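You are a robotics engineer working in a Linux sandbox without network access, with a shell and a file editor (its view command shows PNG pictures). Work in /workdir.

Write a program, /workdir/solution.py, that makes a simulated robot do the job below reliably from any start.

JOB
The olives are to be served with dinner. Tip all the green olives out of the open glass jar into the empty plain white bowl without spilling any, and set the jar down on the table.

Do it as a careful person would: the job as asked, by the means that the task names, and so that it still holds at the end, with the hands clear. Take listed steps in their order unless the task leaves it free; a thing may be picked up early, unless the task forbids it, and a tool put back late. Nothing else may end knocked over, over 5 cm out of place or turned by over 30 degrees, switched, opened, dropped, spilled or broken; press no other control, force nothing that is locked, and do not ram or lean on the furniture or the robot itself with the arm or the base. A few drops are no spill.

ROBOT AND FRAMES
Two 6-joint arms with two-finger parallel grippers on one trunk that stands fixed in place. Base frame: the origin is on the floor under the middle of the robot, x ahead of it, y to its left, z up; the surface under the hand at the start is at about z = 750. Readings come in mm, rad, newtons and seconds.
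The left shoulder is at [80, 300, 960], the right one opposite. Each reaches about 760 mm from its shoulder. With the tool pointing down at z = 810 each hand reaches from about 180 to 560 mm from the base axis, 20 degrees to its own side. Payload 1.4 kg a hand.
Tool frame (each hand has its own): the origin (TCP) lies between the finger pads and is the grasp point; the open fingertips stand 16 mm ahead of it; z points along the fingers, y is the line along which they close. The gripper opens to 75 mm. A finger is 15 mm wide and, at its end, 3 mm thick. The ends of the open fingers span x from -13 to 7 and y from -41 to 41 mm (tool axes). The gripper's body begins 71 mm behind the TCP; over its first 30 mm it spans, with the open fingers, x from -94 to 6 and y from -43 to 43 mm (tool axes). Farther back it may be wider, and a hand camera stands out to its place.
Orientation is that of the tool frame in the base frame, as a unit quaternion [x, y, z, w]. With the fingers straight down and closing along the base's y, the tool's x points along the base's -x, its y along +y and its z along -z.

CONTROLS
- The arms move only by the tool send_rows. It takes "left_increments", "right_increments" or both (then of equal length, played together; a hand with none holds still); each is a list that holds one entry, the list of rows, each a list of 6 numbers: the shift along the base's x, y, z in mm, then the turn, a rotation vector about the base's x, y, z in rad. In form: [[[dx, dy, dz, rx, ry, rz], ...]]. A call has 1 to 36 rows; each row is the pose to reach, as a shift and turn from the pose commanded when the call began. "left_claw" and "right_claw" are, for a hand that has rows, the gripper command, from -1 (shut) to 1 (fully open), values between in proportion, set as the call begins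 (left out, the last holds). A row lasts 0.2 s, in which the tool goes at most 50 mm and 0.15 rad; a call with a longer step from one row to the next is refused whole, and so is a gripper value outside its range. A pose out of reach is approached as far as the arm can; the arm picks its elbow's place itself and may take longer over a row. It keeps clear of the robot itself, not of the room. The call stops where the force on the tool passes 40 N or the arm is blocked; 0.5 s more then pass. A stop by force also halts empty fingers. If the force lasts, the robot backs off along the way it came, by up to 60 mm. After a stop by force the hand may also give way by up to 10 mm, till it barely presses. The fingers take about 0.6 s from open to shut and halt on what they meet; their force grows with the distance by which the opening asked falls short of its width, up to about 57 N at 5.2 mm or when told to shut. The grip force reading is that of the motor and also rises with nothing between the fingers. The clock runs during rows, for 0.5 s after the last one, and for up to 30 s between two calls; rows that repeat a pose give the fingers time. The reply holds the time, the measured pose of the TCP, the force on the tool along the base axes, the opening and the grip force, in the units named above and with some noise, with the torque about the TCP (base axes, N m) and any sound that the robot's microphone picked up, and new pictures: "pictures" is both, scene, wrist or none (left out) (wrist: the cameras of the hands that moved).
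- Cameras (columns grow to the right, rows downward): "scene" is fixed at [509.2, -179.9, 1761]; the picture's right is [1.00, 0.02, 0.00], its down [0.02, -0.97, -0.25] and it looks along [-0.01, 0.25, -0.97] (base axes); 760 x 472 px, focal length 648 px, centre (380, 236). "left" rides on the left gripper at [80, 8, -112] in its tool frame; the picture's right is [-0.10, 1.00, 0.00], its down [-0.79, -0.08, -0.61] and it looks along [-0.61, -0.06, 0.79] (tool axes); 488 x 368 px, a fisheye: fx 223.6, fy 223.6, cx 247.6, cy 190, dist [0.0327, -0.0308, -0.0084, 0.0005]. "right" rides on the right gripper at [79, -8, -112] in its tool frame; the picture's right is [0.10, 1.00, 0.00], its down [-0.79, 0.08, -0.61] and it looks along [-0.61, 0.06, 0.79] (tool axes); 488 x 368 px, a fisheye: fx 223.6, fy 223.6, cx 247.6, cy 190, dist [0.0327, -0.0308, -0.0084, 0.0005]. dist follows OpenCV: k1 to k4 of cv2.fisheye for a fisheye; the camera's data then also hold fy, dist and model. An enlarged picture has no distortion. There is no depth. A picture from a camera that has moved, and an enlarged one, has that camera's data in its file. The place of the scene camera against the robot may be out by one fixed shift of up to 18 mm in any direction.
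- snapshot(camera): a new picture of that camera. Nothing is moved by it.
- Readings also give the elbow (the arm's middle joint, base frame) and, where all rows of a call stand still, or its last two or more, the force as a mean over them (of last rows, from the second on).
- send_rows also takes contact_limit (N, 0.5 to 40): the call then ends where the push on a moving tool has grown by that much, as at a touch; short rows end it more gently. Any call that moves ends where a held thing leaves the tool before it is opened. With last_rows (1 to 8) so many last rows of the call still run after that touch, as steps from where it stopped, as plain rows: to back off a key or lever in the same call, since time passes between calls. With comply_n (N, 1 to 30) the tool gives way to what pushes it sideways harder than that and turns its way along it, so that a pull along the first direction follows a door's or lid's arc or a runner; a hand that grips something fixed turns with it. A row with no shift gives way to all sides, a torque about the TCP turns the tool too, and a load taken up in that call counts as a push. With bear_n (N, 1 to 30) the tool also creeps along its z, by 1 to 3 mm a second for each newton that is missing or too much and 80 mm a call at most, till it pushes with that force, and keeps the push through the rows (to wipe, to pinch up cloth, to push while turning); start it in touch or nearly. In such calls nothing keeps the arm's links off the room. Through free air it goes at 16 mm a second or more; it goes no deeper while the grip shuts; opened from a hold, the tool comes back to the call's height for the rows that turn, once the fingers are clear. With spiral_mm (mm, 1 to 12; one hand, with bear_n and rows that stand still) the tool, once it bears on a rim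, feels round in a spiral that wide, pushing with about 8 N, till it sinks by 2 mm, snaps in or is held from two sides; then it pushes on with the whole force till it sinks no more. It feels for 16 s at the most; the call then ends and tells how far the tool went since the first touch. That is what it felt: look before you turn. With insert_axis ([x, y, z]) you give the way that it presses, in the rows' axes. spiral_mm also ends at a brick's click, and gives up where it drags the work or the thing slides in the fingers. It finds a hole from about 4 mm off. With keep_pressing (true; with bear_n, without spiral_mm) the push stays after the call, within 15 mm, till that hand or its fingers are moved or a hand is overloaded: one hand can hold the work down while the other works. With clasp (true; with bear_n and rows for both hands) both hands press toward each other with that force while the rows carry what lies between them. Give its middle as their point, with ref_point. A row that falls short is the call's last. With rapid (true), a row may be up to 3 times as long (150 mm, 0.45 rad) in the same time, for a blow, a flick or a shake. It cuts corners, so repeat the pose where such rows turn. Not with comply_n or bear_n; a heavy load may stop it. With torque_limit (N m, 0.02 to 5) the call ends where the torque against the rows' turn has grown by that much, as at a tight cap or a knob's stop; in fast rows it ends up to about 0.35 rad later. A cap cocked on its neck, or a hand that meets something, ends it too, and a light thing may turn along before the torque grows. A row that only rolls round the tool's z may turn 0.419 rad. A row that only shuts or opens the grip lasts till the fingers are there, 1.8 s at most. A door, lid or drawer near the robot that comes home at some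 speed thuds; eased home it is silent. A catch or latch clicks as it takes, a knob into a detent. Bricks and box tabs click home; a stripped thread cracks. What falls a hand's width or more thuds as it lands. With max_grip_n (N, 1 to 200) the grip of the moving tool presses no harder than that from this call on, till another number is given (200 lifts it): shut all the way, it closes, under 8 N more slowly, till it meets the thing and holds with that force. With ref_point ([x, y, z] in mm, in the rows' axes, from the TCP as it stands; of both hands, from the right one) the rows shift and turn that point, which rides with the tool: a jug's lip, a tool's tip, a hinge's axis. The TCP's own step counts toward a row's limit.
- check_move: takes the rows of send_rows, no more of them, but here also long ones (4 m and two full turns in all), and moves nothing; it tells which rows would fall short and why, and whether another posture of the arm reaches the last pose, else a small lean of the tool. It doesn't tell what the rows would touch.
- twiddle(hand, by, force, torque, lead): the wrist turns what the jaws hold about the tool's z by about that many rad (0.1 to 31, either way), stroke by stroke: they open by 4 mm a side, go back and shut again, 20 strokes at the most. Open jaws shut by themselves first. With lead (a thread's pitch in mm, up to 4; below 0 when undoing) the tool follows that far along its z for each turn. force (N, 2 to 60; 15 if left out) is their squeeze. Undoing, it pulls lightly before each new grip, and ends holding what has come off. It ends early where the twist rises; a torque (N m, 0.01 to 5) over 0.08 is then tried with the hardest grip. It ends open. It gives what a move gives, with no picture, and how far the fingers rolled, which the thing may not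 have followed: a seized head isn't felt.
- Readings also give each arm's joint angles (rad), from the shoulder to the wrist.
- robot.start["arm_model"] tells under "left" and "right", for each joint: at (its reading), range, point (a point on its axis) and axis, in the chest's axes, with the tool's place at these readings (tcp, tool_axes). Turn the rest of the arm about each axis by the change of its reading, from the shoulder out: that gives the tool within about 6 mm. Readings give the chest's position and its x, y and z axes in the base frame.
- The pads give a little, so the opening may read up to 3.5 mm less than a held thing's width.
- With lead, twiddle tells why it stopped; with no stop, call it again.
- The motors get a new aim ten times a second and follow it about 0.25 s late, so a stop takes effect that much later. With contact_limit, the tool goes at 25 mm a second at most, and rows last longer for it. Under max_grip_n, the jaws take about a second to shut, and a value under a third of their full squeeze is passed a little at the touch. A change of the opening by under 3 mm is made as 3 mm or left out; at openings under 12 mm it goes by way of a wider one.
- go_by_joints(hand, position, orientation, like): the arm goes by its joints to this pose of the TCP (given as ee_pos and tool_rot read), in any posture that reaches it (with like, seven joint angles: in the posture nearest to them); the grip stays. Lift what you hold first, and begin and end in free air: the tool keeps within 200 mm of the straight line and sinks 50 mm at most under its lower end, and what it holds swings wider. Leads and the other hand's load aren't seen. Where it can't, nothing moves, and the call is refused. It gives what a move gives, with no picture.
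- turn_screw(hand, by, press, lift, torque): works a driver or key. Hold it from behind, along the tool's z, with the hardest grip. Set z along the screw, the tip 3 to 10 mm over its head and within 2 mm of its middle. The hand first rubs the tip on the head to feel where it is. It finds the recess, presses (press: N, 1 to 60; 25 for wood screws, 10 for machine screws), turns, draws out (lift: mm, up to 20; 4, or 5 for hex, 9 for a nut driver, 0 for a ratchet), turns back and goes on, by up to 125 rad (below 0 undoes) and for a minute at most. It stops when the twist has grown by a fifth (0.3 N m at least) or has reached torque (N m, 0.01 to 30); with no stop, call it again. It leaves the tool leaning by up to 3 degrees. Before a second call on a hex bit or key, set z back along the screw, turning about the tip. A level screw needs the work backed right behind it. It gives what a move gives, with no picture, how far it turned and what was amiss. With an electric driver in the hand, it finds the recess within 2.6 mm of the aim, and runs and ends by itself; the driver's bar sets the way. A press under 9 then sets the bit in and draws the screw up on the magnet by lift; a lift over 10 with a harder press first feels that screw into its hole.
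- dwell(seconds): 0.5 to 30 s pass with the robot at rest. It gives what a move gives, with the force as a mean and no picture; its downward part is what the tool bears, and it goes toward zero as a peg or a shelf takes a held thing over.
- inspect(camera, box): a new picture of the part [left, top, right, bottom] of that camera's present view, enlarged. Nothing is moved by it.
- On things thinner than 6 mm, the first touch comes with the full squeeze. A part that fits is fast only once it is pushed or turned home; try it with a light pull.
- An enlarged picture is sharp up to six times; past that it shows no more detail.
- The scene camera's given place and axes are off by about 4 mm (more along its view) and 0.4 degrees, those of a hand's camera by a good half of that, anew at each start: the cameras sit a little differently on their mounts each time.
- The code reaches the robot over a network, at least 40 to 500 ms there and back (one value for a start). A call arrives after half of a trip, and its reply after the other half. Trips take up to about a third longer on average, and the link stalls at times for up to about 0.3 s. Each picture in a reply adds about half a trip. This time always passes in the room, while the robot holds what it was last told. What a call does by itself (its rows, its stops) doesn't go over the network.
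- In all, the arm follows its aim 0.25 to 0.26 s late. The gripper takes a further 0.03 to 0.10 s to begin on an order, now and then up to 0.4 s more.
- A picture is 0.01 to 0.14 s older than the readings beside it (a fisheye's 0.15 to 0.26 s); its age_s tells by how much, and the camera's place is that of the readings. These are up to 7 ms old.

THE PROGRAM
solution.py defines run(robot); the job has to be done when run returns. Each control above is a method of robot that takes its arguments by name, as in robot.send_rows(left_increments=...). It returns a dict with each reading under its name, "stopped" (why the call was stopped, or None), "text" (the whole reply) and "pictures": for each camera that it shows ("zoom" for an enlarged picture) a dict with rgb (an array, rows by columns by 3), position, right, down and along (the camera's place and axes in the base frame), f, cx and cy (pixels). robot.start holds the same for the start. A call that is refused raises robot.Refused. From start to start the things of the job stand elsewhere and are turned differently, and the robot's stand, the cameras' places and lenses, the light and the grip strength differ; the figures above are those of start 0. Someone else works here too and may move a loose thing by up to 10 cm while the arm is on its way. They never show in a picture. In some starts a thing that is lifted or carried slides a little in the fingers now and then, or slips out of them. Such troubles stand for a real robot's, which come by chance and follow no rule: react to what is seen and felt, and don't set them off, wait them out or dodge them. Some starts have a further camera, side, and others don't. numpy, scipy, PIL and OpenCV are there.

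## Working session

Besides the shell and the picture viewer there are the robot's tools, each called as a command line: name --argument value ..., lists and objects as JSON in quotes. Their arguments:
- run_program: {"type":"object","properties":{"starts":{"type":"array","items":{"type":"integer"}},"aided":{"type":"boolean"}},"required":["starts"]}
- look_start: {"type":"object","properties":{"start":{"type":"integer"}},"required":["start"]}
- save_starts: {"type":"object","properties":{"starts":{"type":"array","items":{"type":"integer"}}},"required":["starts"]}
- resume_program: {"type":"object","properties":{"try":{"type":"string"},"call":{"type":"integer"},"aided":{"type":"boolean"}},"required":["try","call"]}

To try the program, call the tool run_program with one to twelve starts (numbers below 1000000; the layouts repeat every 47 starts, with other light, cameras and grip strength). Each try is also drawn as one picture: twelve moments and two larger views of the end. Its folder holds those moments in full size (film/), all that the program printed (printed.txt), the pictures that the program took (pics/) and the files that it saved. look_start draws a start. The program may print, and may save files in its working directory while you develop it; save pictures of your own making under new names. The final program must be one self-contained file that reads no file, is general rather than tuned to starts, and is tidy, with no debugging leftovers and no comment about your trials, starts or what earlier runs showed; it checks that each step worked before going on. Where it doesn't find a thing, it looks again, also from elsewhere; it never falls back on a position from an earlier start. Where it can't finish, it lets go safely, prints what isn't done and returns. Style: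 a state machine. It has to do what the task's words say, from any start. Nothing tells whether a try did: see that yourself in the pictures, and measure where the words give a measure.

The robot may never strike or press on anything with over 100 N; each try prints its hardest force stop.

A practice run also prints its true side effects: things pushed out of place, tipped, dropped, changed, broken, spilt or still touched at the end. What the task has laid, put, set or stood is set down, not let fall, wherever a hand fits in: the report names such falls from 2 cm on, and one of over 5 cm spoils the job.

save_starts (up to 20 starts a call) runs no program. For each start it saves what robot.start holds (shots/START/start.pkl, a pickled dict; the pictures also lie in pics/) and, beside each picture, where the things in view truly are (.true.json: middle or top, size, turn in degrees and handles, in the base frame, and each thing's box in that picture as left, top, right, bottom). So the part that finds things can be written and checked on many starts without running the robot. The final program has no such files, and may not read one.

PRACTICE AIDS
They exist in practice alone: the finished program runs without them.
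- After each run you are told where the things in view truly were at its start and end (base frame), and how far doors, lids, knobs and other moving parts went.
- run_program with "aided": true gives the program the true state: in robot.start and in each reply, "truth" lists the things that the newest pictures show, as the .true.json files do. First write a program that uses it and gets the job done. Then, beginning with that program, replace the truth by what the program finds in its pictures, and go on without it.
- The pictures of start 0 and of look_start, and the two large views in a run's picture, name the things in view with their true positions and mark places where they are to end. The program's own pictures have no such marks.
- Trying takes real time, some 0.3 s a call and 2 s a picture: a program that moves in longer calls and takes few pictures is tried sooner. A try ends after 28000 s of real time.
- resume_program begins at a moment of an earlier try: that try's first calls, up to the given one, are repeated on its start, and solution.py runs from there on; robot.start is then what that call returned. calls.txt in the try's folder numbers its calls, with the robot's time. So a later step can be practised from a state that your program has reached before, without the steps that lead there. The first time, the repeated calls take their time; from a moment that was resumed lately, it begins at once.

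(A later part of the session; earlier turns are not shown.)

```bash
cd /workdir; wc -l src/*; ls runs | tail -30; cat dev/build.sh
```

```text
   93 src/10_head.py
   98 src/20_view.py
   62 src/30_find.py
  174 src/40_fit.py
  242 src/50_arm.py
  124 src/60_plan.py
  385 src/70_job.py
 1178 total
044_start14
044_start2
044_start21
044_start3
044_start34
044_start36
044_start45
044_start8
045_start1
045_start14
045_start21
045_start24
045_start27
045_start38
045_start4
045_start45
046_start12
046_start15
046_start17
046_start18
046_start19
046_start20
046_start22
046_start23
046_start26
046_start6
046_start7
046_start9
047_start1
047_start24
#!/bin/bash
# build.sh [dev]  -> solution.py
cd /workdir
cat src/[1-9]*.py > solution.py
cp solution.py dev/sol.py
if [ -n "$1" ]; then cat dev/$1.py >> solution.py; fi
python3 -m py_compile solution.py && wc -l solution.py
```

```bash
cd /workdir; cat src/10_head.py src/20_view.py src/30_find.py src/40_fit.py
```

```text
"""Tips the olives from their jar into the white bowl and sets the jar down.

The jar is wider than the gripper, so it is held by its neck. It only runs empty when nearly upside down, which the
wrist allows if it takes the jar sideways with the camera on top. That grip has a short reach, so a jar that stands
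far off is first fetched nearer with the camera below. Lengths are in mm, angles in rad, forces in N.
"""
from collections import Counter, namedtuple

import cv2
import numpy as np
from scipy.optimize import minimize
from scipy.spatial.transform import Rotation

UP = np.array([0.0, 0.0, 1.0])
DEGREE = np.pi / 180
TABLE = 750.0
JAR_HEIGHT, JAR_RADIUS, MOUTH_RADIUS = 133.0, 42.0, 30.3
BOWL_HEIGHT, BOWL_RADIUS = 68.0, 74.5
LID_HEIGHT, LID_RADIUS = 14.0, 36.0


# ---------------------------------------------------------------- geometry

def unit(v):
    v = np.asarray(v, float)
    return v / (np.linalg.norm(v, axis=-1, keepdims=True) + 1e-12)


def turn(vector):
    return Rotation.from_rotvec(vector).as_matrix()


def turn_about(axis, angle):
    """Rotation about x, y or z (axis 0, 1 or 2)."""
    i, j = (axis + 1) % 3, (axis + 2) % 3
    R = np.eye(3)
    R[i, i] = R[j, j] = np.cos(angle)
    R[j, i] = np.sin(angle)
    R[i, j] = -R[j, i]
    return R


def turn_between(a, b):
    a, b = unit(a), unit(b)
    cross = np.cross(a, b)
    return turn(unit(cross) * np.arctan2(np.linalg.norm(cross), a @ b))


def angle_between(a, b):
    return np.arccos(np.clip(unit(a) @ unit(b), -1, 1))


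def at_height(place, z):
    return np.array([place[0], place[1], z], float)


def apart(a, b):
    """Distance as seen from above."""
    return np.linalg.norm(np.asarray(a)[..., :2] - np.asarray(b)[..., :2], axis=-1)


def arc(angles, first, second):
    return np.outer(np.cos(angles), first) + np.outer(np.sin(angles), second)


def spokes(count, axis=UP):
    """Unit vectors spread evenly round an axis."""
    first = unit(np.cross(np.eye(3)[np.argmin(np.abs(axis))], axis))
    return arc(np.arange(count) * 2 * np.pi / count, first, np.cross(axis, first))


def disc(radius, count):
    """Points spread evenly over a level disc."""
    k = np.arange(count) + 0.5
    return radius * np.sqrt(k / count)[:, None] * np.column_stack([np.cos(2.4 * k), np.sin(2.4 * k), 0 * k])


def lattice(*axes):
    return np.stack(np.meshgrid(*axes, indexing="ij"), -1).reshape(-1, len(axes)).astype(float)


def ramp(value, zero, one):
    return np.clip((value - zero) / (one - zero), 0, 1)


def climb(score, size, step=1.0):
    """The local maximum of score nearest to zero, and its value."""
    simplex = np.vstack([np.zeros(size), step * np.eye(size)])
    best = minimize(lambda x: -score(x), simplex[0], method="Nelder-Mead",
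                    options={"initial_simplex": simplex, "xatol": 0.05, "fatol": 1e-4, "maxfev": 80 * size})
    return best.x, -best.fun


# ---------------------------------------------------------------- pictures

Sighting = namedtuple("Sighting", "quality place axis", defaults=[UP])


def sample(image, pixels):
    flat = np.clip(pixels.reshape(-1, 2), -1e4, 1e4).astype(np.float32)
    count = len(flat)
    width = min(count, 4096)
    grid = np.pad(flat, ((0, -count % width), (0, 0))).reshape(-1, width, 2)
    values = cv2.remap(image, grid, None, cv2.INTER_LINEAR)
    return values.reshape((-1,) + image.shape[2:])[:count].reshape(pixels.shape[:-1] + image.shape[2:])


def edge_strength(gx, gy, nx, ny, knee=0.04):
    """From 0 to 1: how clearly the colours change along the normal (nx, ny) and not across it."""
    across = np.sqrt(np.mean((gx * nx + gy * ny) ** 2, axis=-1))
    along = np.sqrt(np.mean((gy * nx - gx * ny) ** 2, axis=-1))
    return np.maximum(across - 1.5 * along, 0) / (across + knee)


class View:
    """A picture with its camera."""

    def __init__(self, picture):
        self.rgb = np.asarray(picture["rgb"]).astype(np.float32)
        self.place = np.array(picture["position"], float)
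        self.axes = np.array([picture["right"], picture["down"], picture["along"]], float)
        self.focal = np.array([picture["f"], picture.get("fy", picture["f"])], float)
        self.centre = np.array([picture["cx"], picture["cy"]], float) - 0.5
        self.model, self.dist = picture.get("model"), picture.get("dist")
        self.gradients = {}

    def project(self, points):
        local = (np.asarray(points, float) - self.place) @ self.axes.T
        across, depth, k = local[..., :2], local[..., 2:], self.dist
        off = np.linalg.norm(across, axis=-1, keepdims=True) + 1e-9
        if self.model == "fisheye":
            angle = np.arctan2(off, depth)
            a2 = np.minimum(angle, 1.35) ** 2
            scale = angle * (1 + a2 * (k[0] + a2 * (k[1] + a2 * (k[2] + a2 * k[3])))) / off
        else:
            scale = 1 / np.maximum(depth, 1.0)
            if self.model == "radial":
                r2 = np.minimum((off * scale) ** 2, 1.5)
                scale = scale * (1 + r2 * (k[0] + r2 * k[1]))
        return self.centre + self.focal * across * scale

    def facing(self, point, pixels_per_mm, size):
        """The picture as the camera would have taken it if turned to the point."""
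        along = unit(point - self.place)
        right = unit(np.cross(self.axes[1], along))
        axes = np.array([right, np.cross(along, right), along])
        steps = (np.arange(size) + 0.5 - size / 2) / pixels_per_mm
        points = point + lattice(steps, steps) @ axes[1::-1]
        return View({"rgb": sample(self.rgb, self.project(points)).reshape(size, size, 3), "position": self.place,
                     "right": axes[0], "down": axes[1], "along": along, "cx": size / 2, "cy": size / 2,
                     "f": pixels_per_mm * np.linalg.norm(point - self.place)})

    def shows(self, pixels):
        inside = np.all((pixels >= 2) & (pixels <= np.array(self.rgb.shape[1::-1]) - 3), axis=-1)
        if self.model == "fisheye":
            inside &= np.linalg.norm(pixels - self.centre, axis=-1) < 1.05 * self.focal[0]
        return inside

    def logarithm(self, blur, floor):
        return np.log(cv2.GaussianBlur(self.rgb, (0, 0), blur) + floor)

    def gradient(self, blur):
        if blur not in self.gradients:
            image = self.logarithm(blur, 25)
            self.gradients[blur] = [cv2.Sobel(image, cv2.CV_32F, *order) * blur / 8 for order in ((1, 0), (0, 1))]
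        return self.gradients[blur]

    def edges(self, points, tangents, blur, knee=0.04):
        """How clearly an edge runs through each point along its tangent."""
        pixels = self.project(points)
        way = unit(self.project(points + 0.1 * tangents) - pixels)
        gx, gy = (sample(g, pixels) for g in self.gradient(blur))
        return edge_strength(gx, gy, -way[..., 1:], way[..., :1], knee) * self.shows(pixels)

    def colours(self):
        """Maps of olive green, lid green and plain white, with the tablecloth taken as white."""
        image = self.logarithm(1.0, 8)
        pixels = self.project(lattice(np.arange(420, 780, 8), np.arange(-300, 300, 8), [TABLE]))
        cloth = sample(image, pixels)[self.shows(pixels)]
        if len(cloth) < 100:
            cloth = image.reshape(-1, 3)
        cloth = cloth[cloth[:, 1] >= np.percentile(cloth[:, 1], 85) - 0.7]
        image = image - np.median(cloth - cloth[:, 1:2], axis=0) - np.median(cloth[:, 1])
        light = image[..., 1]
        over_red, over_blue = light - image[..., 0], light - image[..., 2]
        return {"olive": ramp(over_red, -0.02, 0.02) * ramp(over_red, 0.2, 0.12)
                * ramp(over_blue - over_red, -0.02, 0.1) * ramp(light, -0.05, -0.35),
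                "green": ramp(over_red, 0.3, 0.5) * ramp(over_blue, 0.3, 0.5),
                "plain": ramp(np.hypot(over_red - 0.02, over_blue), 0.16, 0.07) * ramp(light, -1.2, -0.8)}


# ---------------------------------------------------------------- finding things on the table

TABLE_PLACES = lattice(np.arange(320, 900, 8), np.arange(-420, 421, 8), [TABLE])


def places_near(place, reach):
    return TABLE_PLACES[apart(TABLE_PLACES, place) < reach]


def better(*sightings):
    return max(sightings, key=lambda sighting: sighting.quality)


def share(view, image, points):
    """Mean of a map over each set of points; those outside the picture count as a little."""
    pixels = view.project(points)
    return np.where(view.shows(pixels), sample(image, pixels), 0.25).mean(axis=-1)


def best_place(score, places):
    """Tries the places, then more finely round the best of them."""
    best = places[np.argsort(-score(places[:, None]))[:12]]
    places = (best[:, None] + lattice(np.arange(-6, 7, 2), np.arange(-6, 7, 2), [0])).reshape(-1, 3)
    values = score(places[:, None])
    return Sighting(values.max(), places[np.argmax(values)])


def find_jar(view, colours, places=TABLE_PLACES):
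    angles = np.linspace(-1.7, 1.7, 15)[:, None]

    def score(feet):
        away = unit((feet - view.place) * [1, 1, 0])
        behind = np.cos(angles) * away + np.sin(angles) * np.cross(UP, away)
        return (share(view, colours["olive"], feet + disc(36, 40) + 98 * UP)
                - share(view, colours["olive"], feet + 48 * behind + 105 * UP))
    return best_place(score, places)


def find_heap(view, colours, places):
    return best_place(lambda feet: share(view, colours["olive"], feet + disc(35, 40) + 30 * UP), places)


def find_lid(view, colours, places=TABLE_PLACES):
    def score(feet):
        return (share(view, colours["green"], feet + disc(LID_RADIUS, 30) + LID_HEIGHT * UP)
                - share(view, colours["green"], feet + 52 * spokes(12) + LID_HEIGHT * UP))
    return best_place(score, places)


def find_bowl(view, colours, places=TABLE_PLACES):
    plain = cv2.erode(colours["plain"], np.ones((5, 5)))
    outward = spokes(48)

    def plainness(feet):
        return share(view, plain, feet + disc(64, 60) + BOWL_HEIGHT * UP)

    def score(feet):
        rim = view.edges(feet + BOWL_RADIUS * outward + BOWL_HEIGHT * UP, np.cross(UP, outward), 1.5, knee=0.01)
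        return plainness(feet) ** 2 * ramp(rim.mean(axis=-1), 0.0, 0.75)
    return best_place(score, places[np.argsort(-plainness(places[:, None]))[:800]])


# ---------------------------------------------------------------- close looks with a hand's camera

# From (height, radius) to (height, radius), with the number of points and their weight.
JAR_FLANKS = (((10, 41.6), (94, 41.6), 28, 1.0), ((100, 40.3), (111, 33.6), 6, 1.5),
              ((119, 31.9), (131, 32.2), 5, 1.0), ((60, 45.5), (94, 45.5), 8, -0.7),
              ((118, 37.5), (131, 36.5), 4, -1.0))
# Edges of an open finger, in the tool's axes.
FINGER_EDGES = (((2, 37.4, 16), (-4, 37.4, 16)), ((-7, 37.5, 14), (-16, 37.5, 5)),
                ((6.5, 40.6, 12), (6.5, 43.4, -5)), ((5.7, 38.6, 16), (5.7, 40.2, 16)))


def rim_darkness(view, grey, mouths, axis):
    """From -1 to 1: how clearly the rim shows as a dark band, for each of the mouths."""
    outward = spokes(64, axis)
    points = mouths[..., None, :] + MOUTH_RADIUS * outward - 1.2 * axis
    pixels = view.project(points)
    way = unit(np.roll(pixels, 1, axis=-2) - np.roll(pixels, -1, axis=-2))
    millimetre = view.focal[0] / np.linalg.norm(points - view.place, axis=-1, keepdims=True)
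    aside = 2.4 * millimetre * way[..., ::-1] * [1, -1]
    band = sample(grey, pixels)
    steps = [np.tanh((sample(grey, pixels + sign * aside) - band) / 0.2) for sign in (1, -1)]
    return np.mean((0.25 * (steps[0] + steps[1]) + 0.5 * np.minimum(*steps)) * view.shows(pixels), axis=-1)


def rim_image(view, mouth):
    millimetre = view.focal[0] / np.linalg.norm(mouth - view.place)
    return view.logarithm(max(0.6 * millimetre, 0.8), 10)[..., 1].copy()


def fit_slide(view, jar):
    """Finds the rim of a jar that may have slid along its axis."""
    frame = np.array([-jar.axis, unit(np.cross(jar.axis, jar.place - view.place))])
    mouths = jar.place + lattice(np.arange(-4, 12, 0.25), np.arange(-5, 5.1, 0.5)) @ frame
    values = rim_darkness(view, rim_image(view, jar.place), mouths, jar.axis)
    return Sighting(values.max(), mouths[np.argmax(values)], jar.axis)


def fit_mouth(view, mouth, axes, reach, depth):
    """Finds the jar's rim near one of the axes, within reach across the line of sight and depth along it."""
    look = unit(mouth - view.place)
    side = unit(np.cross(axes[0], look))
    frame = np.array([3 * look, side, np.cross(look, side)])
    grey = rim_image(view, mouth)
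    across = np.arange(-reach, reach + 0.1, 1.0)
    mouths = mouth + lattice(np.arange(-depth, depth + 0.1, 4.0) / 3, across, across) @ frame

    def score(places, axis):
        return rim_darkness(view, grey, places, axis) - 0.03 * ((places - mouth) @ look / depth) ** 2
    found = []
    for k in np.argsort([-score(mouths, axis) for axis in axes], axis=None)[:8]:
        start, axis = mouths[k % len(mouths)], axes[k // len(mouths)]

        def pose(x):
            return start + x[:3] @ frame, unit(axis + 0.03 * (x[3] * side + x[4] * np.cross(side, axis)))
        x, quality = climb(lambda x: score(*pose(x)) - 0.002 * x[3:] @ x[3:], 5, 0.6)
        found.append(Sighting(quality, *pose(x)))
    return better(*found)


def outline_of(curves):
    """Points, tangents and weights from pairs of a curve and its weight."""
    return (np.vstack([points for points, _ in curves]),
            np.vstack([unit(np.gradient(points, axis=0)) for points, _ in curves]),
            np.concatenate([np.full(len(points), weight) for points, weight in curves]))


def jar_outline(mouth, axis, eye):
    """The jar's outline from the side. Edges just outside it count against it."""
    foot = mouth - JAR_HEIGHT * axis
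    level = (eye - foot) @ axis
    toward = eye - foot - level * axis
    distance = np.linalg.norm(toward)
    toward = toward / distance
    side = np.cross(axis, toward)

    def curve(height, radius, angle):
        return foot + np.outer(height, axis) + np.reshape(radius, (-1, 1)) * arc(angle, toward, side)

    curves = []
    for (h0, r0), (h1, r1), count, weight in JAR_FLANKS:
        height, radius = np.linspace(h0, h1, count), np.linspace(r0, r1, count)
        angle = np.arccos(np.clip((radius + (r0 - r1) / (h1 - h0) * (height - level)) / distance, -0.95, 0.95))
        curves += [(curve(height, radius, sign * angle), weight) for sign in (1, -1)]
    near = np.linspace(-1.2, 1.2, 20)
    top = near if level < JAR_HEIGHT else near + np.pi
    return outline_of(curves + [(curve(132.5, 31.3, top), 1.0), (curve(137.0, 32.5, top), -1.0),
                                (curve(115.5, 34.0, near), 0.7), (curve(2.0, 40.5, near), 0.4)])


def bowl_outline(rim, axis, eye):
    """The bowl from aslant: its rim, the far side of the ring on its bottom and its flank, which is part of a ball."""
    side = unit(np.cross(axis, eye - rim))
    away = np.cross(axis, side)
    middle, radius = rim + 3.2 * axis, 73.7
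    look, sine = unit(middle - eye), radius / np.linalg.norm(middle - eye)
    flank = np.sqrt(1 - sine ** 2) * arc(np.linspace(-1, 1, 20), np.cross(look, side), side) - sine * look
    return outline_of([(rim - 1.4 * axis + 73.2 * spokes(64, axis), 1.0), (middle + radius * flank, 1.0),
                       (rim - 57.1 * axis + 32.6 * arc(np.linspace(-1.5, 1.5, 24), away, side), 1.0)])


def sweep(view, outlines, reach):
    """For each outline its best score and the shift in the picture, of up to reach pixels, that gives it."""
    gx, gy = (g[::2, ::2] for g in view.gradient(2.0))
    n = int(reach / 2)
    maps = [np.pad(edge_strength(gx, gy, -np.sin(a), np.cos(a)).astype(np.float32), 2 * n + 1)
            for a in np.arange(16) * np.pi / 16]
    found = []
    for points, tangents, weights in outlines:
        pixels = view.project(points)
        way = view.project(points + 0.1 * tangents) - pixels
        slants = np.round(np.arctan2(way[:, 1], way[:, 0]) * 16 / np.pi).astype(int) % 16
        total = np.zeros((2 * n + 1, 2 * n + 1), np.float32)
        for (u, v), slant, weight in zip(np.round(pixels / 2).astype(int), slants, weights):
            if -n <= u < gx.shape[1] + n and -n <= v < gx.shape[0] + n:
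                total += weight * maps[slant][v + n + 1:v + 3 * n + 2, u + n + 1:u + 3 * n + 2]
        v, u = np.unravel_index(np.argmax(total), total.shape)
        found.append((total[v, u], 2.0 * np.array([u - n, v - n])))
    return found


def fit_outline(view, outline, top, reach, offsets):
    """Finds the top of an upright thing within reach across the line of sight.

    Each offset to try holds a distance along that line, a roll round it and a nod towards the camera.
    """
    eye = view.place
    look = unit(top - eye)
    side = unit(np.cross(UP, look))
    frame = np.array([2.5 * look, side, np.cross(look, side)])
    guesses = [(top + farther * look, turn(roll * look + nod * side) @ UP) for farther, roll, nod in offsets]
    swept = sweep(view, [outline(*guess, eye) for guess in guesses], reach * view.focal[0] / np.linalg.norm(top - eye))
    found = []
    for k in np.argsort([-score for score, _ in swept])[:4]:
        place, axis = guesses[k]
        middle = place - 45 * axis
        ray = np.append((view.project(middle) + swept[k][1] - view.centre) / view.focal, 1) @ view.axes
        R = turn_between(middle - eye, ray)
        place, axis = eye + R @ (place - eye), R @ axis
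        for blur in (2.5, 1.3):
            def pose(x):
                return place + x[:3] @ frame, unit(axis + 0.012 * x[3] * side + 0.03 * x[4] * np.cross(side, axis))

            def score(x):
                points, tangents, weights = outline(*pose(x), eye)
                return view.edges(points, tangents, blur) @ weights / weights[weights > 0].sum()
            x, quality = climb(score, 5, blur / 2)
            place, axis = pose(x)
        found.append(Sighting(quality, place, axis))
    return better(*found)


def fit_jar(view, mouth, reach):
    offsets = lattice(np.arange(-reach, reach + 0.1, 3.5), np.linspace(-0.07, 0.07, 5), [-0.1, -0.04, 0.02])
    return fit_outline(view, jar_outline, mouth, reach, offsets)


def fit_bowl(view, rim):
    offsets = lattice(np.arange(-36, 37, 8), np.linspace(-0.12, 0.12, 5), np.linspace(-0.2, 0.2, 9))
    return fit_outline(view.facing(rim, 1.5, 440), bowl_outline, rim, 70, offsets)


def fit_fingers(view, position, axes):
    """By how much, in the tool's axes, the open fingers seem shifted: the error of the camera's mount."""
    curves = [np.linspace(a, b, 6) * [1, sign, 1] for a, b in FINGER_EDGES for sign in (1, -1)]
    points = np.vstack(curves) @ axes.T + position
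    tangents = np.vstack([unit(np.gradient(curve, axis=0)) for curve in curves]) @ axes.T
    look = unit(points.mean(axis=0) - view.place)
    frame = np.array([2.5 * look, axes[:, 1], np.cross(look, axes[:, 1])])
    shifts = lattice(np.arange(-2, 2.1), np.arange(-6, 6.1, 0.5), np.arange(-6, 6.1, 0.5)) @ frame
    shift = shifts[np.argmax(view.edges(points + shifts[:, None], tangents, 1.5).mean(axis=1))]
    x, quality = climb(lambda x: view.edges(points + shift + x @ frame, tangents, 1.5).mean(), 3, 0.4)
    return Sighting(quality, (shift + x @ frame) @ axes)
```

```bash
cd /workdir; cat src/50_arm.py src/60_plan.py
```

```text
# ---------------------------------------------------------------- the arm

# For each joint the axis it turns about and the link that follows it.
LINKS = ((2, (20, 0, 0)), (1, (0, 0, 264)), (1, (245, 0, 60)), (1, (74, 0, 0)), (2, (0, 0, 0)), (0, (166.3, 0, -44)))
TOOL_AXES = np.array([[0.0, 0, 1], [0, 1, 0], [-1, 0, 0]])
UPPER_ARM, FOREARM, STRETCH = 264.0, np.hypot(245, 60), 505.0
WRIST_LIMITS = np.array([1.525, 1.525, 1.91])
STIFFNESS = 1000 * np.array([80, 80, 80, 12.5, 10, 10])
PLAY = np.array([4.5, 12, 8, 9, 7, 7]) / 1000
# A posture gives the arm's heading, the reach of its wrist, the height of the TCP and the wrist's three angles.
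HEADING, REACH, HEIGHT, NOD, SWING, ROLL = range(6)


def chain(start, links, angles):
    """The tool's place and axes, and the place and axis of each joint."""
    place, R, places, hinges = np.array(start, float), np.eye(3), [], []
    for (axis, link), angle in zip(links, angles):
        places.append(place)
        hinges.append(R[:, axis])
        R = R @ turn_about(axis, angle)
        place = place + R @ link
    return place, R @ TOOL_AXES, np.array(places), np.array(hinges)


def wrist_pose(wrist):
    return chain((0, 0, 0), LINKS[3:], wrist)[:2]


def changed(posture, index, value):
    posture = np.array(posture, float)
    posture[index] = value
    return posture


def raised(posture, by):
    return changed(posture, HEIGHT, posture[HEIGHT] + by)


class Arm:
    def __init__(self, base):
        self.base = np.array(base, float)

    def frames(self, joints):
        return chain(self.base, LINKS, joints)

    def pose(self, posture):
        return self.frames(self.joints(posture))[:2]

    def wrist_height(self, posture):
        return posture[HEIGHT] - wrist_pose(posture[NOD:])[0][2] - self.base[2]

    def longest_reach(self, posture):
        return 20 + np.sqrt(max(STRETCH ** 2 - self.wrist_height(posture) ** 2, 0))

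    def within(self, posture, shortest=0, longest=np.inf):
        """The posture, drawn in to what the arm can reach."""
        return changed(posture, REACH, min(max(posture[REACH], shortest), longest, self.longest_reach(posture)))

    def joints(self, posture):
        out, up = posture[REACH] - 20, self.wrist_height(posture)
        bend = np.arccos(np.clip((out ** 2 + up ** 2 - UPPER_ARM ** 2 - FOREARM ** 2)
                                 / (2 * UPPER_ARM * FOREARM), -0.9, 0.96))
        shoulder = np.arctan2(out, up) - np.arctan2(FOREARM * np.sin(bend), UPPER_ARM + FOREARM * np.cos(bend))
        elbow = bend - np.arctan2(245, 60)
        return np.array([posture[HEADING], shoulder, elbow, posture[NOD] - shoulder - elbow, *posture[SWING:]])

    def posture(self, joints):
        place, _, places, _ = self.frames(joints)
        return np.array([joints[0], apart(places[3], self.base), place[2], np.sum(joints[1:4]), *joints[4:]])

    def placing(self, point, target, wrist):
        """The posture with these wrist angles that brings a point, given in the tool's axes, to the target."""
        place, axes = wrist_pose(wrist)
        ahead, aside, up = place + axes @ point
        x, y = target[:2] - self.base[:2]
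        lead = np.arcsin(np.clip(aside / np.hypot(x, y), -1, 1))
        return np.array([np.arctan2(y, x) - lead, np.hypot(x, y) * np.cos(lead) - ahead,
                         target[2] - up + place[2], *wrist])

    def sag(self, joints, point):
        """How far each joint gives under one newton that hangs at a point in the tool's axes."""
        place, axes, places, hinges = self.frames(joints)
        return np.cross(hinges, place + axes @ point - places)[:, 2] / STIFFNESS

    def reaches(self, posture, spare=0.0):
        return (200 < posture[REACH] <= self.longest_reach(posture) - spare
                and abs(self.joints(posture)[3]) <= WRIST_LIMITS[0] - 0.08)


class Halted(Exception):
    """A move ended early, or the jar left the fingers."""


class Hand:
    """Moves one arm, aiming ahead by what its soft joints lose to the load and to friction."""

    def __init__(self, robot, side):
        self.robot, self.side, self.reply = robot, side, robot.start
        shoulder = at_height(robot.start["arm_model"][side]["point"][0], 0)
        self.arm = Arm(robot.start["chest position"] + shoulder)
        self.outward = np.sign(shoulder[1])
        self.rest = np.array([self.outward * 35 * DEGREE, 380, TABLE + 260, 90 * DEGREE, 0, 0])
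        self.aim = self.joints()
        self.start_pose, self.start_view = self.pose(), View(robot.start["pictures"][side])
        self.camera_error = np.zeros(3)
        self.load, self.load_point = 0.0, np.zeros(3)

    def pose(self):
        return (np.array(self.reply[self.side + "_ee_pos"], float),
                Rotation.from_quat(self.reply[self.side + "_tool_rot"]).as_matrix())

    def joints(self):
        q, sign = self.reply[self.side + "_joint angles"], self.outward
        return np.array([-sign * q[0], q[1], q[3] - np.pi / 2, q[4], sign * (q[5] - np.pi / 2), -sign * q[6]])

    def posture(self):
        return self.arm.posture(self.joints())

    def gap(self):
        return self.reply[self.side + "_finger_gap"]

    def holds(self):
        return 57 < self.gap() < 70 and self.reply[self.side + "_gripper_force"] > 10

    def in_tool(self, sighting):
        place, axes = self.pose()
        return Sighting(sighting.quality, (sighting.place - place) @ axes, sighting.axis @ axes)

    def in_base(self, sighting):
        place, axes = self.pose()
        return Sighting(sighting.quality, place + axes @ sighting.place, axes @ sighting.axis)

    def look(self, centre=None, radius=0.0):
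        """A picture from the hand's camera, enlarged to a ball round the centre if one is given."""
        place, axes = self.pose()
        if centre is None:
            view = View(self.robot.snapshot(camera=self.side)["pictures"][self.side])
        else:
            centre = self.start_pose[0] + self.start_pose[1] @ ((centre - place) @ axes)
            pixels = self.start_view.project(centre + radius * spokes(16, unit(centre - self.start_view.place)))
            size, middle = np.array(self.start_view.rgb.shape[1::-1]), self.start_view.centre
            pixels = np.clip(pixels, middle - 0.97 * self.start_view.focal, middle + 0.97 * self.start_view.focal)
            low = np.clip(pixels.min(axis=0), 0, size - 60)
            box = np.r_[low, np.clip(pixels.max(axis=0), low + 60, size)].astype(int).tolist()
            view = View(self.robot.inspect(camera=self.side, box=box)["pictures"]["zoom"])
        view.place = view.place - axes @ self.camera_error
        return view

    def row(self, first, second):
        (place, axes), (to_place, to_axes) = self.arm.frames(first)[:2], self.arm.frames(second)[:2]
        return np.r_[to_place - place, Rotation.from_matrix(to_axes @ axes.T).as_rotvec()]

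    def send(self, aims, claw=None, rapid=False):
        """Plays joint aims as rows, splitting steps and calls that are too long."""
        steps = [self.aim]
        for aim in aims:
            aim = np.r_[aim[:3], np.clip(aim[3:], -WRIST_LIMITS, WRIST_LIMITS)]
            row = self.row(steps[-1], aim) / (3 if rapid else 1)
            count = int(max(np.linalg.norm(row[:3]) / 48, np.linalg.norm(row[3:]) / 0.144)) + 1
            steps.extend(np.linspace(steps[-1], aim, count + 1)[1:])
        orders = {} if claw is None else {self.side + "_claw": claw}
        for first in range(1, len(steps), 36):
            part = steps[first:first + 36]
            orders[self.side + "_increments"] = [[self.row(self.aim, aim).tolist() for aim in part]]
            self.reply = self.robot.send_rows(rapid=rapid, **orders)
            self.aim = part[-1]
            if self.reply["stopped"]:
                self.load *= self.holds()
                self.aim = self.joints() + self.load * self.arm.sag(self.joints(), self.load_point)
                raise Halted(self.reply["stopped"])

    def path(self, postures, speed, spin):
        """Joint angles for each row through the postures, easing in and out. The spin may differ by posture."""
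        corners = [self.posture(), *postures]
        fine = np.vstack([corners[:1]] + [np.linspace(a, b, 9)[1:] for a, b in zip(corners, corners[1:])])
        places, axes = zip(*(self.arm.pose(posture) for posture in fine))
        turns, spin = Rotation.from_matrix(np.array(axes)), np.repeat(np.broadcast_to(spin, len(postures)), 8)
        rows = np.r_[0, np.cumsum(1e-6 + np.maximum(np.linalg.norm(np.diff(places, axis=0), axis=1) / speed,
                                                    (turns[1:] * turns[:-1].inv()).magnitude() / spin))]
        k = np.arange(1, int(rows[-1]) + 4)
        done = np.cumsum(np.minimum(3, np.minimum(k, k[::-1])))
        postures = np.column_stack([np.interp(rows[-1] * done / done[-1], rows, column) for column in fine.T])
        return [self.arm.joints(posture) for posture in postures]

    def move(self, *postures, speed=30.0, spin=0.11, load=None, insist=False):
        """Goes through the postures, after gently taking up or giving off a load if one is named."""
        arm, joints = self.arm, self.joints()
        sag = arm.sag(joints, self.load_point)
        slack = self.aim - joints - self.load * sag
        slack = np.clip(slack, -PLAY * (2.5 if insist else 1), PLAY * (2.5 if insist else 1))
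        low, high = np.minimum(slack, -PLAY), np.maximum(slack, PLAY)
        load = self.load if load is None else load
        aims = [joints + slack + sag * part for part in np.linspace(self.load, load, int(abs(load - self.load)))]
        for after in self.path(postures, speed, spin):
            slack = np.clip(slack + PLAY * (after - joints) / 0.0015, low, high)
            joints, sag = after, arm.sag(after, self.load_point)
            aims.append(joints + slack + load * sag)
        # At rest friction may carry a part of the load, which keeps the tool near its command.
        resting = joints + load * sag - 0.5 * PLAY * np.tanh(sag * STIFFNESS / 30) if load else aims[-1]
        self.load = load
        self.send(aims + [aims[-1], resting], rapid=bool(np.max(spin) > 0.15))
        if load:
            if not self.holds():
                self.load = 0.0
                raise Halted("the jar left the fingers")
            sinking = STIFFNESS * arm.sag(joints, np.zeros(3)) @ sag
            self.load = np.clip(load + (postures[-1][HEIGHT] - self.pose()[0][2]) / sinking, 1.0, 10.0)

    def settle(self, posture, tolerance, tries=3, speed=10.0):
        """Goes to a posture and corrects till the readings agree; tells by how much they still miss it."""
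        for attempt in range(tries):
            self.move(posture, speed=speed, insist=attempt > 0)
            miss = np.abs(self.arm.pose(posture)[0] - self.pose()[0]).max()
            if miss < tolerance:
                break
        return miss

    def nudge(self, shift):
        """Shifts the tool a little without the shoulder and the elbow, which stick and then jump."""
        joints = self.joints()
        place, _, places, hinges = self.arm.frames(joints)
        levers = np.cross(hinges, place - places).T * [1, 0, 0, 1, 1, 0]
        change = levers.T @ np.linalg.solve(levers @ levers.T + 40 ** 2 * np.eye(3), shift)
        self.move(self.arm.posture(joints + change), insist=True)

    def fingers(self, claw):
        self.send([self.aim] * 5, claw)

    def aloft(self, posture, height=260):
        return self.arm.within(changed(posture, HEIGHT, TABLE + height))

    def park(self):
        if np.linalg.norm(self.arm.pose(self.rest)[0] - self.pose()[0]) > 25:
            self.move(self.aloft(self.posture()), self.rest)

    def regain_command(self):
        """At first and after a halt the commanded pose is only known roughly; an absolute move fixes it."""
        place, axes = self.arm.frames(self.aim)[:2]
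        self.reply = self.robot.go_by_joints(hand=self.side, position=place.tolist(),
                                             orientation=Rotation.from_matrix(axes).as_quat().tolist())


# ---------------------------------------------------------------- grips, pouring postures and free spots

JAR_WEIGHT, JAR_CENTRE, THROW, SEATED_GAP, UNREAD_SAG = 6.5, 68.0, 30.0, 63.5, 6.0
POUR_START, RESTING_TILT, EMPTY_TILT, POUR_END = DEGREE * np.array([102, 115, 145, 162])
CAMERA_CORNERS = np.array([(105, 25, -123), (105, -25, -123)], float)
# The sweep from the table to the bowl: shares of the turn and of the way, the mouth's height over the rim, the spin.
SWEEP = ((0.15, 0.0, 115, 0.36), (0.35, 0.1, 145, 0.36), (0.55, 0.42, 138, 0.36), (0.75, 0.78, 110, 0.36),
         (0.9, 0.96, 90, 0.28))

# The wrist's swing and its first and last nod in degrees. The straighter the wrist, the more the jar drags it down.
Style = namedtuple("Style", "swing nods penalty")
POURING_STYLES = (Style(-78, (0, -5), 0), Style(-80, (20, 10), 1), Style(-83, (40, 30), 3), Style(-68, (0, -10), 2),
                  Style(-58, (0, -10), 7), Style(-48, (0, -8), 13), Style(-35, (0, -6), 20), Style(-15, (0, -5), 27),
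                  Style(15, (0, -5), 34))
OUT_OF_REACH = 80
# The wrist's angles, which of them may adapt to the jar's lean, how the jar lies in the tool's axes and how exactly.
Grip = namedtuple("Grip", "wrist free jar tolerance")


def make_grip(wrist, free, point, below_mouth, tolerance):
    wrist = DEGREE * np.array(wrist, float)
    axis = unit(UP @ wrist_pose(wrist)[1] * [1, 0, 1])
    return Grip(wrist, np.array(free), Sighting(1.0, point + below_mouth * axis, axis), np.array(tolerance))


POURING_GRIP = make_grip((84, -75, -96), (0, 1, 1), (-10.5, 0, 10.5), 12.0, (1.5, 2.5, 2.2))
FETCHING_GRIPS = [make_grip((pitch, 0, 0), (1, 0, 1), (7, 0, -5), 18.0, (2, 3, 5)) for pitch in (30, 25, 20, 15, 10)]


def holding(arm, grip, held, jar):
    """The posture in which the jar, lying in the tool's axes as held, has the given mouth and axis."""
    posture = arm.placing(held.place, jar.place, grip.wrist)
    for _ in range(3):
        _, axes, _, hinges = arm.frames(arm.joints(posture))
        axis = axes @ held.axis
        change = np.linalg.lstsq(np.cross(hinges[3:], axis).T * grip.free, jar.axis - axis, rcond=1e-3)[0]
        posture = arm.placing(held.place, jar.place, np.clip(posture[NOD:] + change, 0.1 - WRIST_LIMITS, np.inf))
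    return posture


def can_grip(arm, grip, foot, spare):
    posture = arm.placing(grip.jar.place, at_height(foot, TABLE + JAR_HEIGHT + 5), grip.wrist)
    return arm.reaches(posture, spare) and arm.reaches(raised(posture, 30))


def pouring(arm, held, rim, style, tilt):
    """The posture that tilts the jar over the bowl, whose axis is given relative to the arm's heading.

    The tool rolls while level, so that the jar's weight cannot pivot it between the pads.
    """
    nod, swing = DEGREE * np.interp(tilt / DEGREE, (100, 150), style.nods), DEGREE * style.swing
    rolls = np.linspace(-106, 46, 39) * DEGREE
    tilts = np.array([angle_between(wrist_pose((nod, swing, roll))[1] @ held.axis, rim.axis) for roll in rolls])
    rising = slice(np.argmin(tilts), np.argmax(tilts) + 1)
    wrist = nod, swing, np.interp(tilt, tilts[rising], rolls[rising])
    up = rim.axis @ wrist_pose(wrist)[1]
    flow = unit(held.axis - held.axis @ up * up)
    lead = min(-MOUTH_RADIUS * np.cos(tilt) - THROW * np.sin(tilt), 4)
    height = np.interp(tilt / DEGREE, (90, 110, 135), (80, 70, 58))
    posture = arm.placing(held.place - lead * flow, rim.place + height * UP, wrist)
    camera_clear = rim.place[2] - BOWL_HEIGHT + 16 - np.min(CAMERA_CORNERS @ up)
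    return changed(posture, HEIGHT, max(posture[HEIGHT], camera_clear))


def choose_style(arm, bowl):
    """The best style for pouring into this bowl, with a penalty that grows where the arm falls short."""
    rim = Sighting(1.0, bowl + BOWL_HEIGHT * UP)

    def rated(style):
        postures = [pouring(arm, POURING_GRIP.jar, rim, style, tilt) for tilt in (POUR_START, POUR_END)]
        if not all(arm.reaches(arm.within(posture, longest=posture[REACH] - 20)) for posture in postures):
            return style._replace(penalty=np.inf)
        short = max(posture[REACH] - arm.longest_reach(posture) for posture in postures)
        return style._replace(penalty=style.penalty + max(short + 10, 0))
    return min(map(rated, POURING_STYLES), key=lambda style: style.penalty)


def sweep_between(arm, held, rim, upright, tilted):
    """Postures that lift and tilt the jar at once, so that its mouth is over the bowl by the time it is level."""
    first, last = (place + axes @ held.place for place, axes in map(arm.pose, (upright, tilted)))
    return [arm.within(arm.placing(held.place, at_height(first + moved * (last - first), rim.place[2] + height),
                                   upright[NOD:] + (tilted - upright)[NOD:] * turned ** np.array([1, 4, 1])))
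            for turned, moved, height, _ in SWEEP]


def distance_to_line(point, starts, ends):
    way = (ends - starts)[..., :2]
    along = np.sum((point - starts)[..., :2] * way, axis=-1) / (np.sum(way ** 2, axis=-1) + 1e-9)
    return apart(point, starts[..., :2] + np.clip(along, 0, 1)[..., None] * way)


def room_for_hand(arm, grip, feet, bowl):
    """How far the bowl is from the hand that holds a jar at each of the feet, and from the jar as it is tilted."""
    outward = unit((feet - arm.base) * [1, 1, 0])
    left = np.cross(UP, outward)
    back = left - 0.35 * outward if grip is POURING_GRIP else -outward
    room = distance_to_line(bowl, feet + 70 * back, feet + 200 * back) - 58
    if grip is POURING_GRIP:
        room = np.minimum(room, distance_to_line(bowl, feet, feet + 55 * outward + 25 * left) - JAR_RADIUS)
    return room - BOWL_RADIUS


def free_spot(arm, jar, bowl, lid):
    """A spot near the jar with room all round, where this arm can take it with the pouring grip, and its cost."""
    spots = TABLE_PLACES[(TABLE_PLACES[:, 0] >= 445) & (np.abs(TABLE_PLACES[:, 1]) <= 320)]
    spots = spots[np.abs(apart(spots, arm.base) - 480) <= 55]
    room = room_for_hand(arm, POURING_GRIP, spots, bowl)
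    if lid is not None:
        room = np.minimum(room, distance_to_line(lid, 0.4 * jar + 0.6 * spots, spots) - LID_RADIUS - JAR_RADIUS)
    cost = 8 * np.maximum(60 - room, 0) + apart(spots, jar) + np.abs(apart(spots, arm.base) - 495)
    return spots[np.argmin(cost)], cost.min()


def way_along_table(start, end, bowl, lid):
    """Places that lead the upright jar round the bowl, and how high it must be held on the way."""
    places = np.linspace(start, end, 6)
    near = np.maximum(BOWL_RADIUS + JAR_RADIUS + 40 - apart(places[1:-1], bowl), 0)
    places[1:-1] += near[:, None] * unit(places[1:-1] - bowl)

    def passes(thing, radius):
        return thing is not None and distance_to_line(thing, places[:-1], places[1:]).min() < radius + JAR_RADIUS + 20
    return places[1:], 22 + max(LID_HEIGHT * passes(lid, LID_RADIUS), BOWL_HEIGHT * passes(bowl, BOWL_RADIUS))
```

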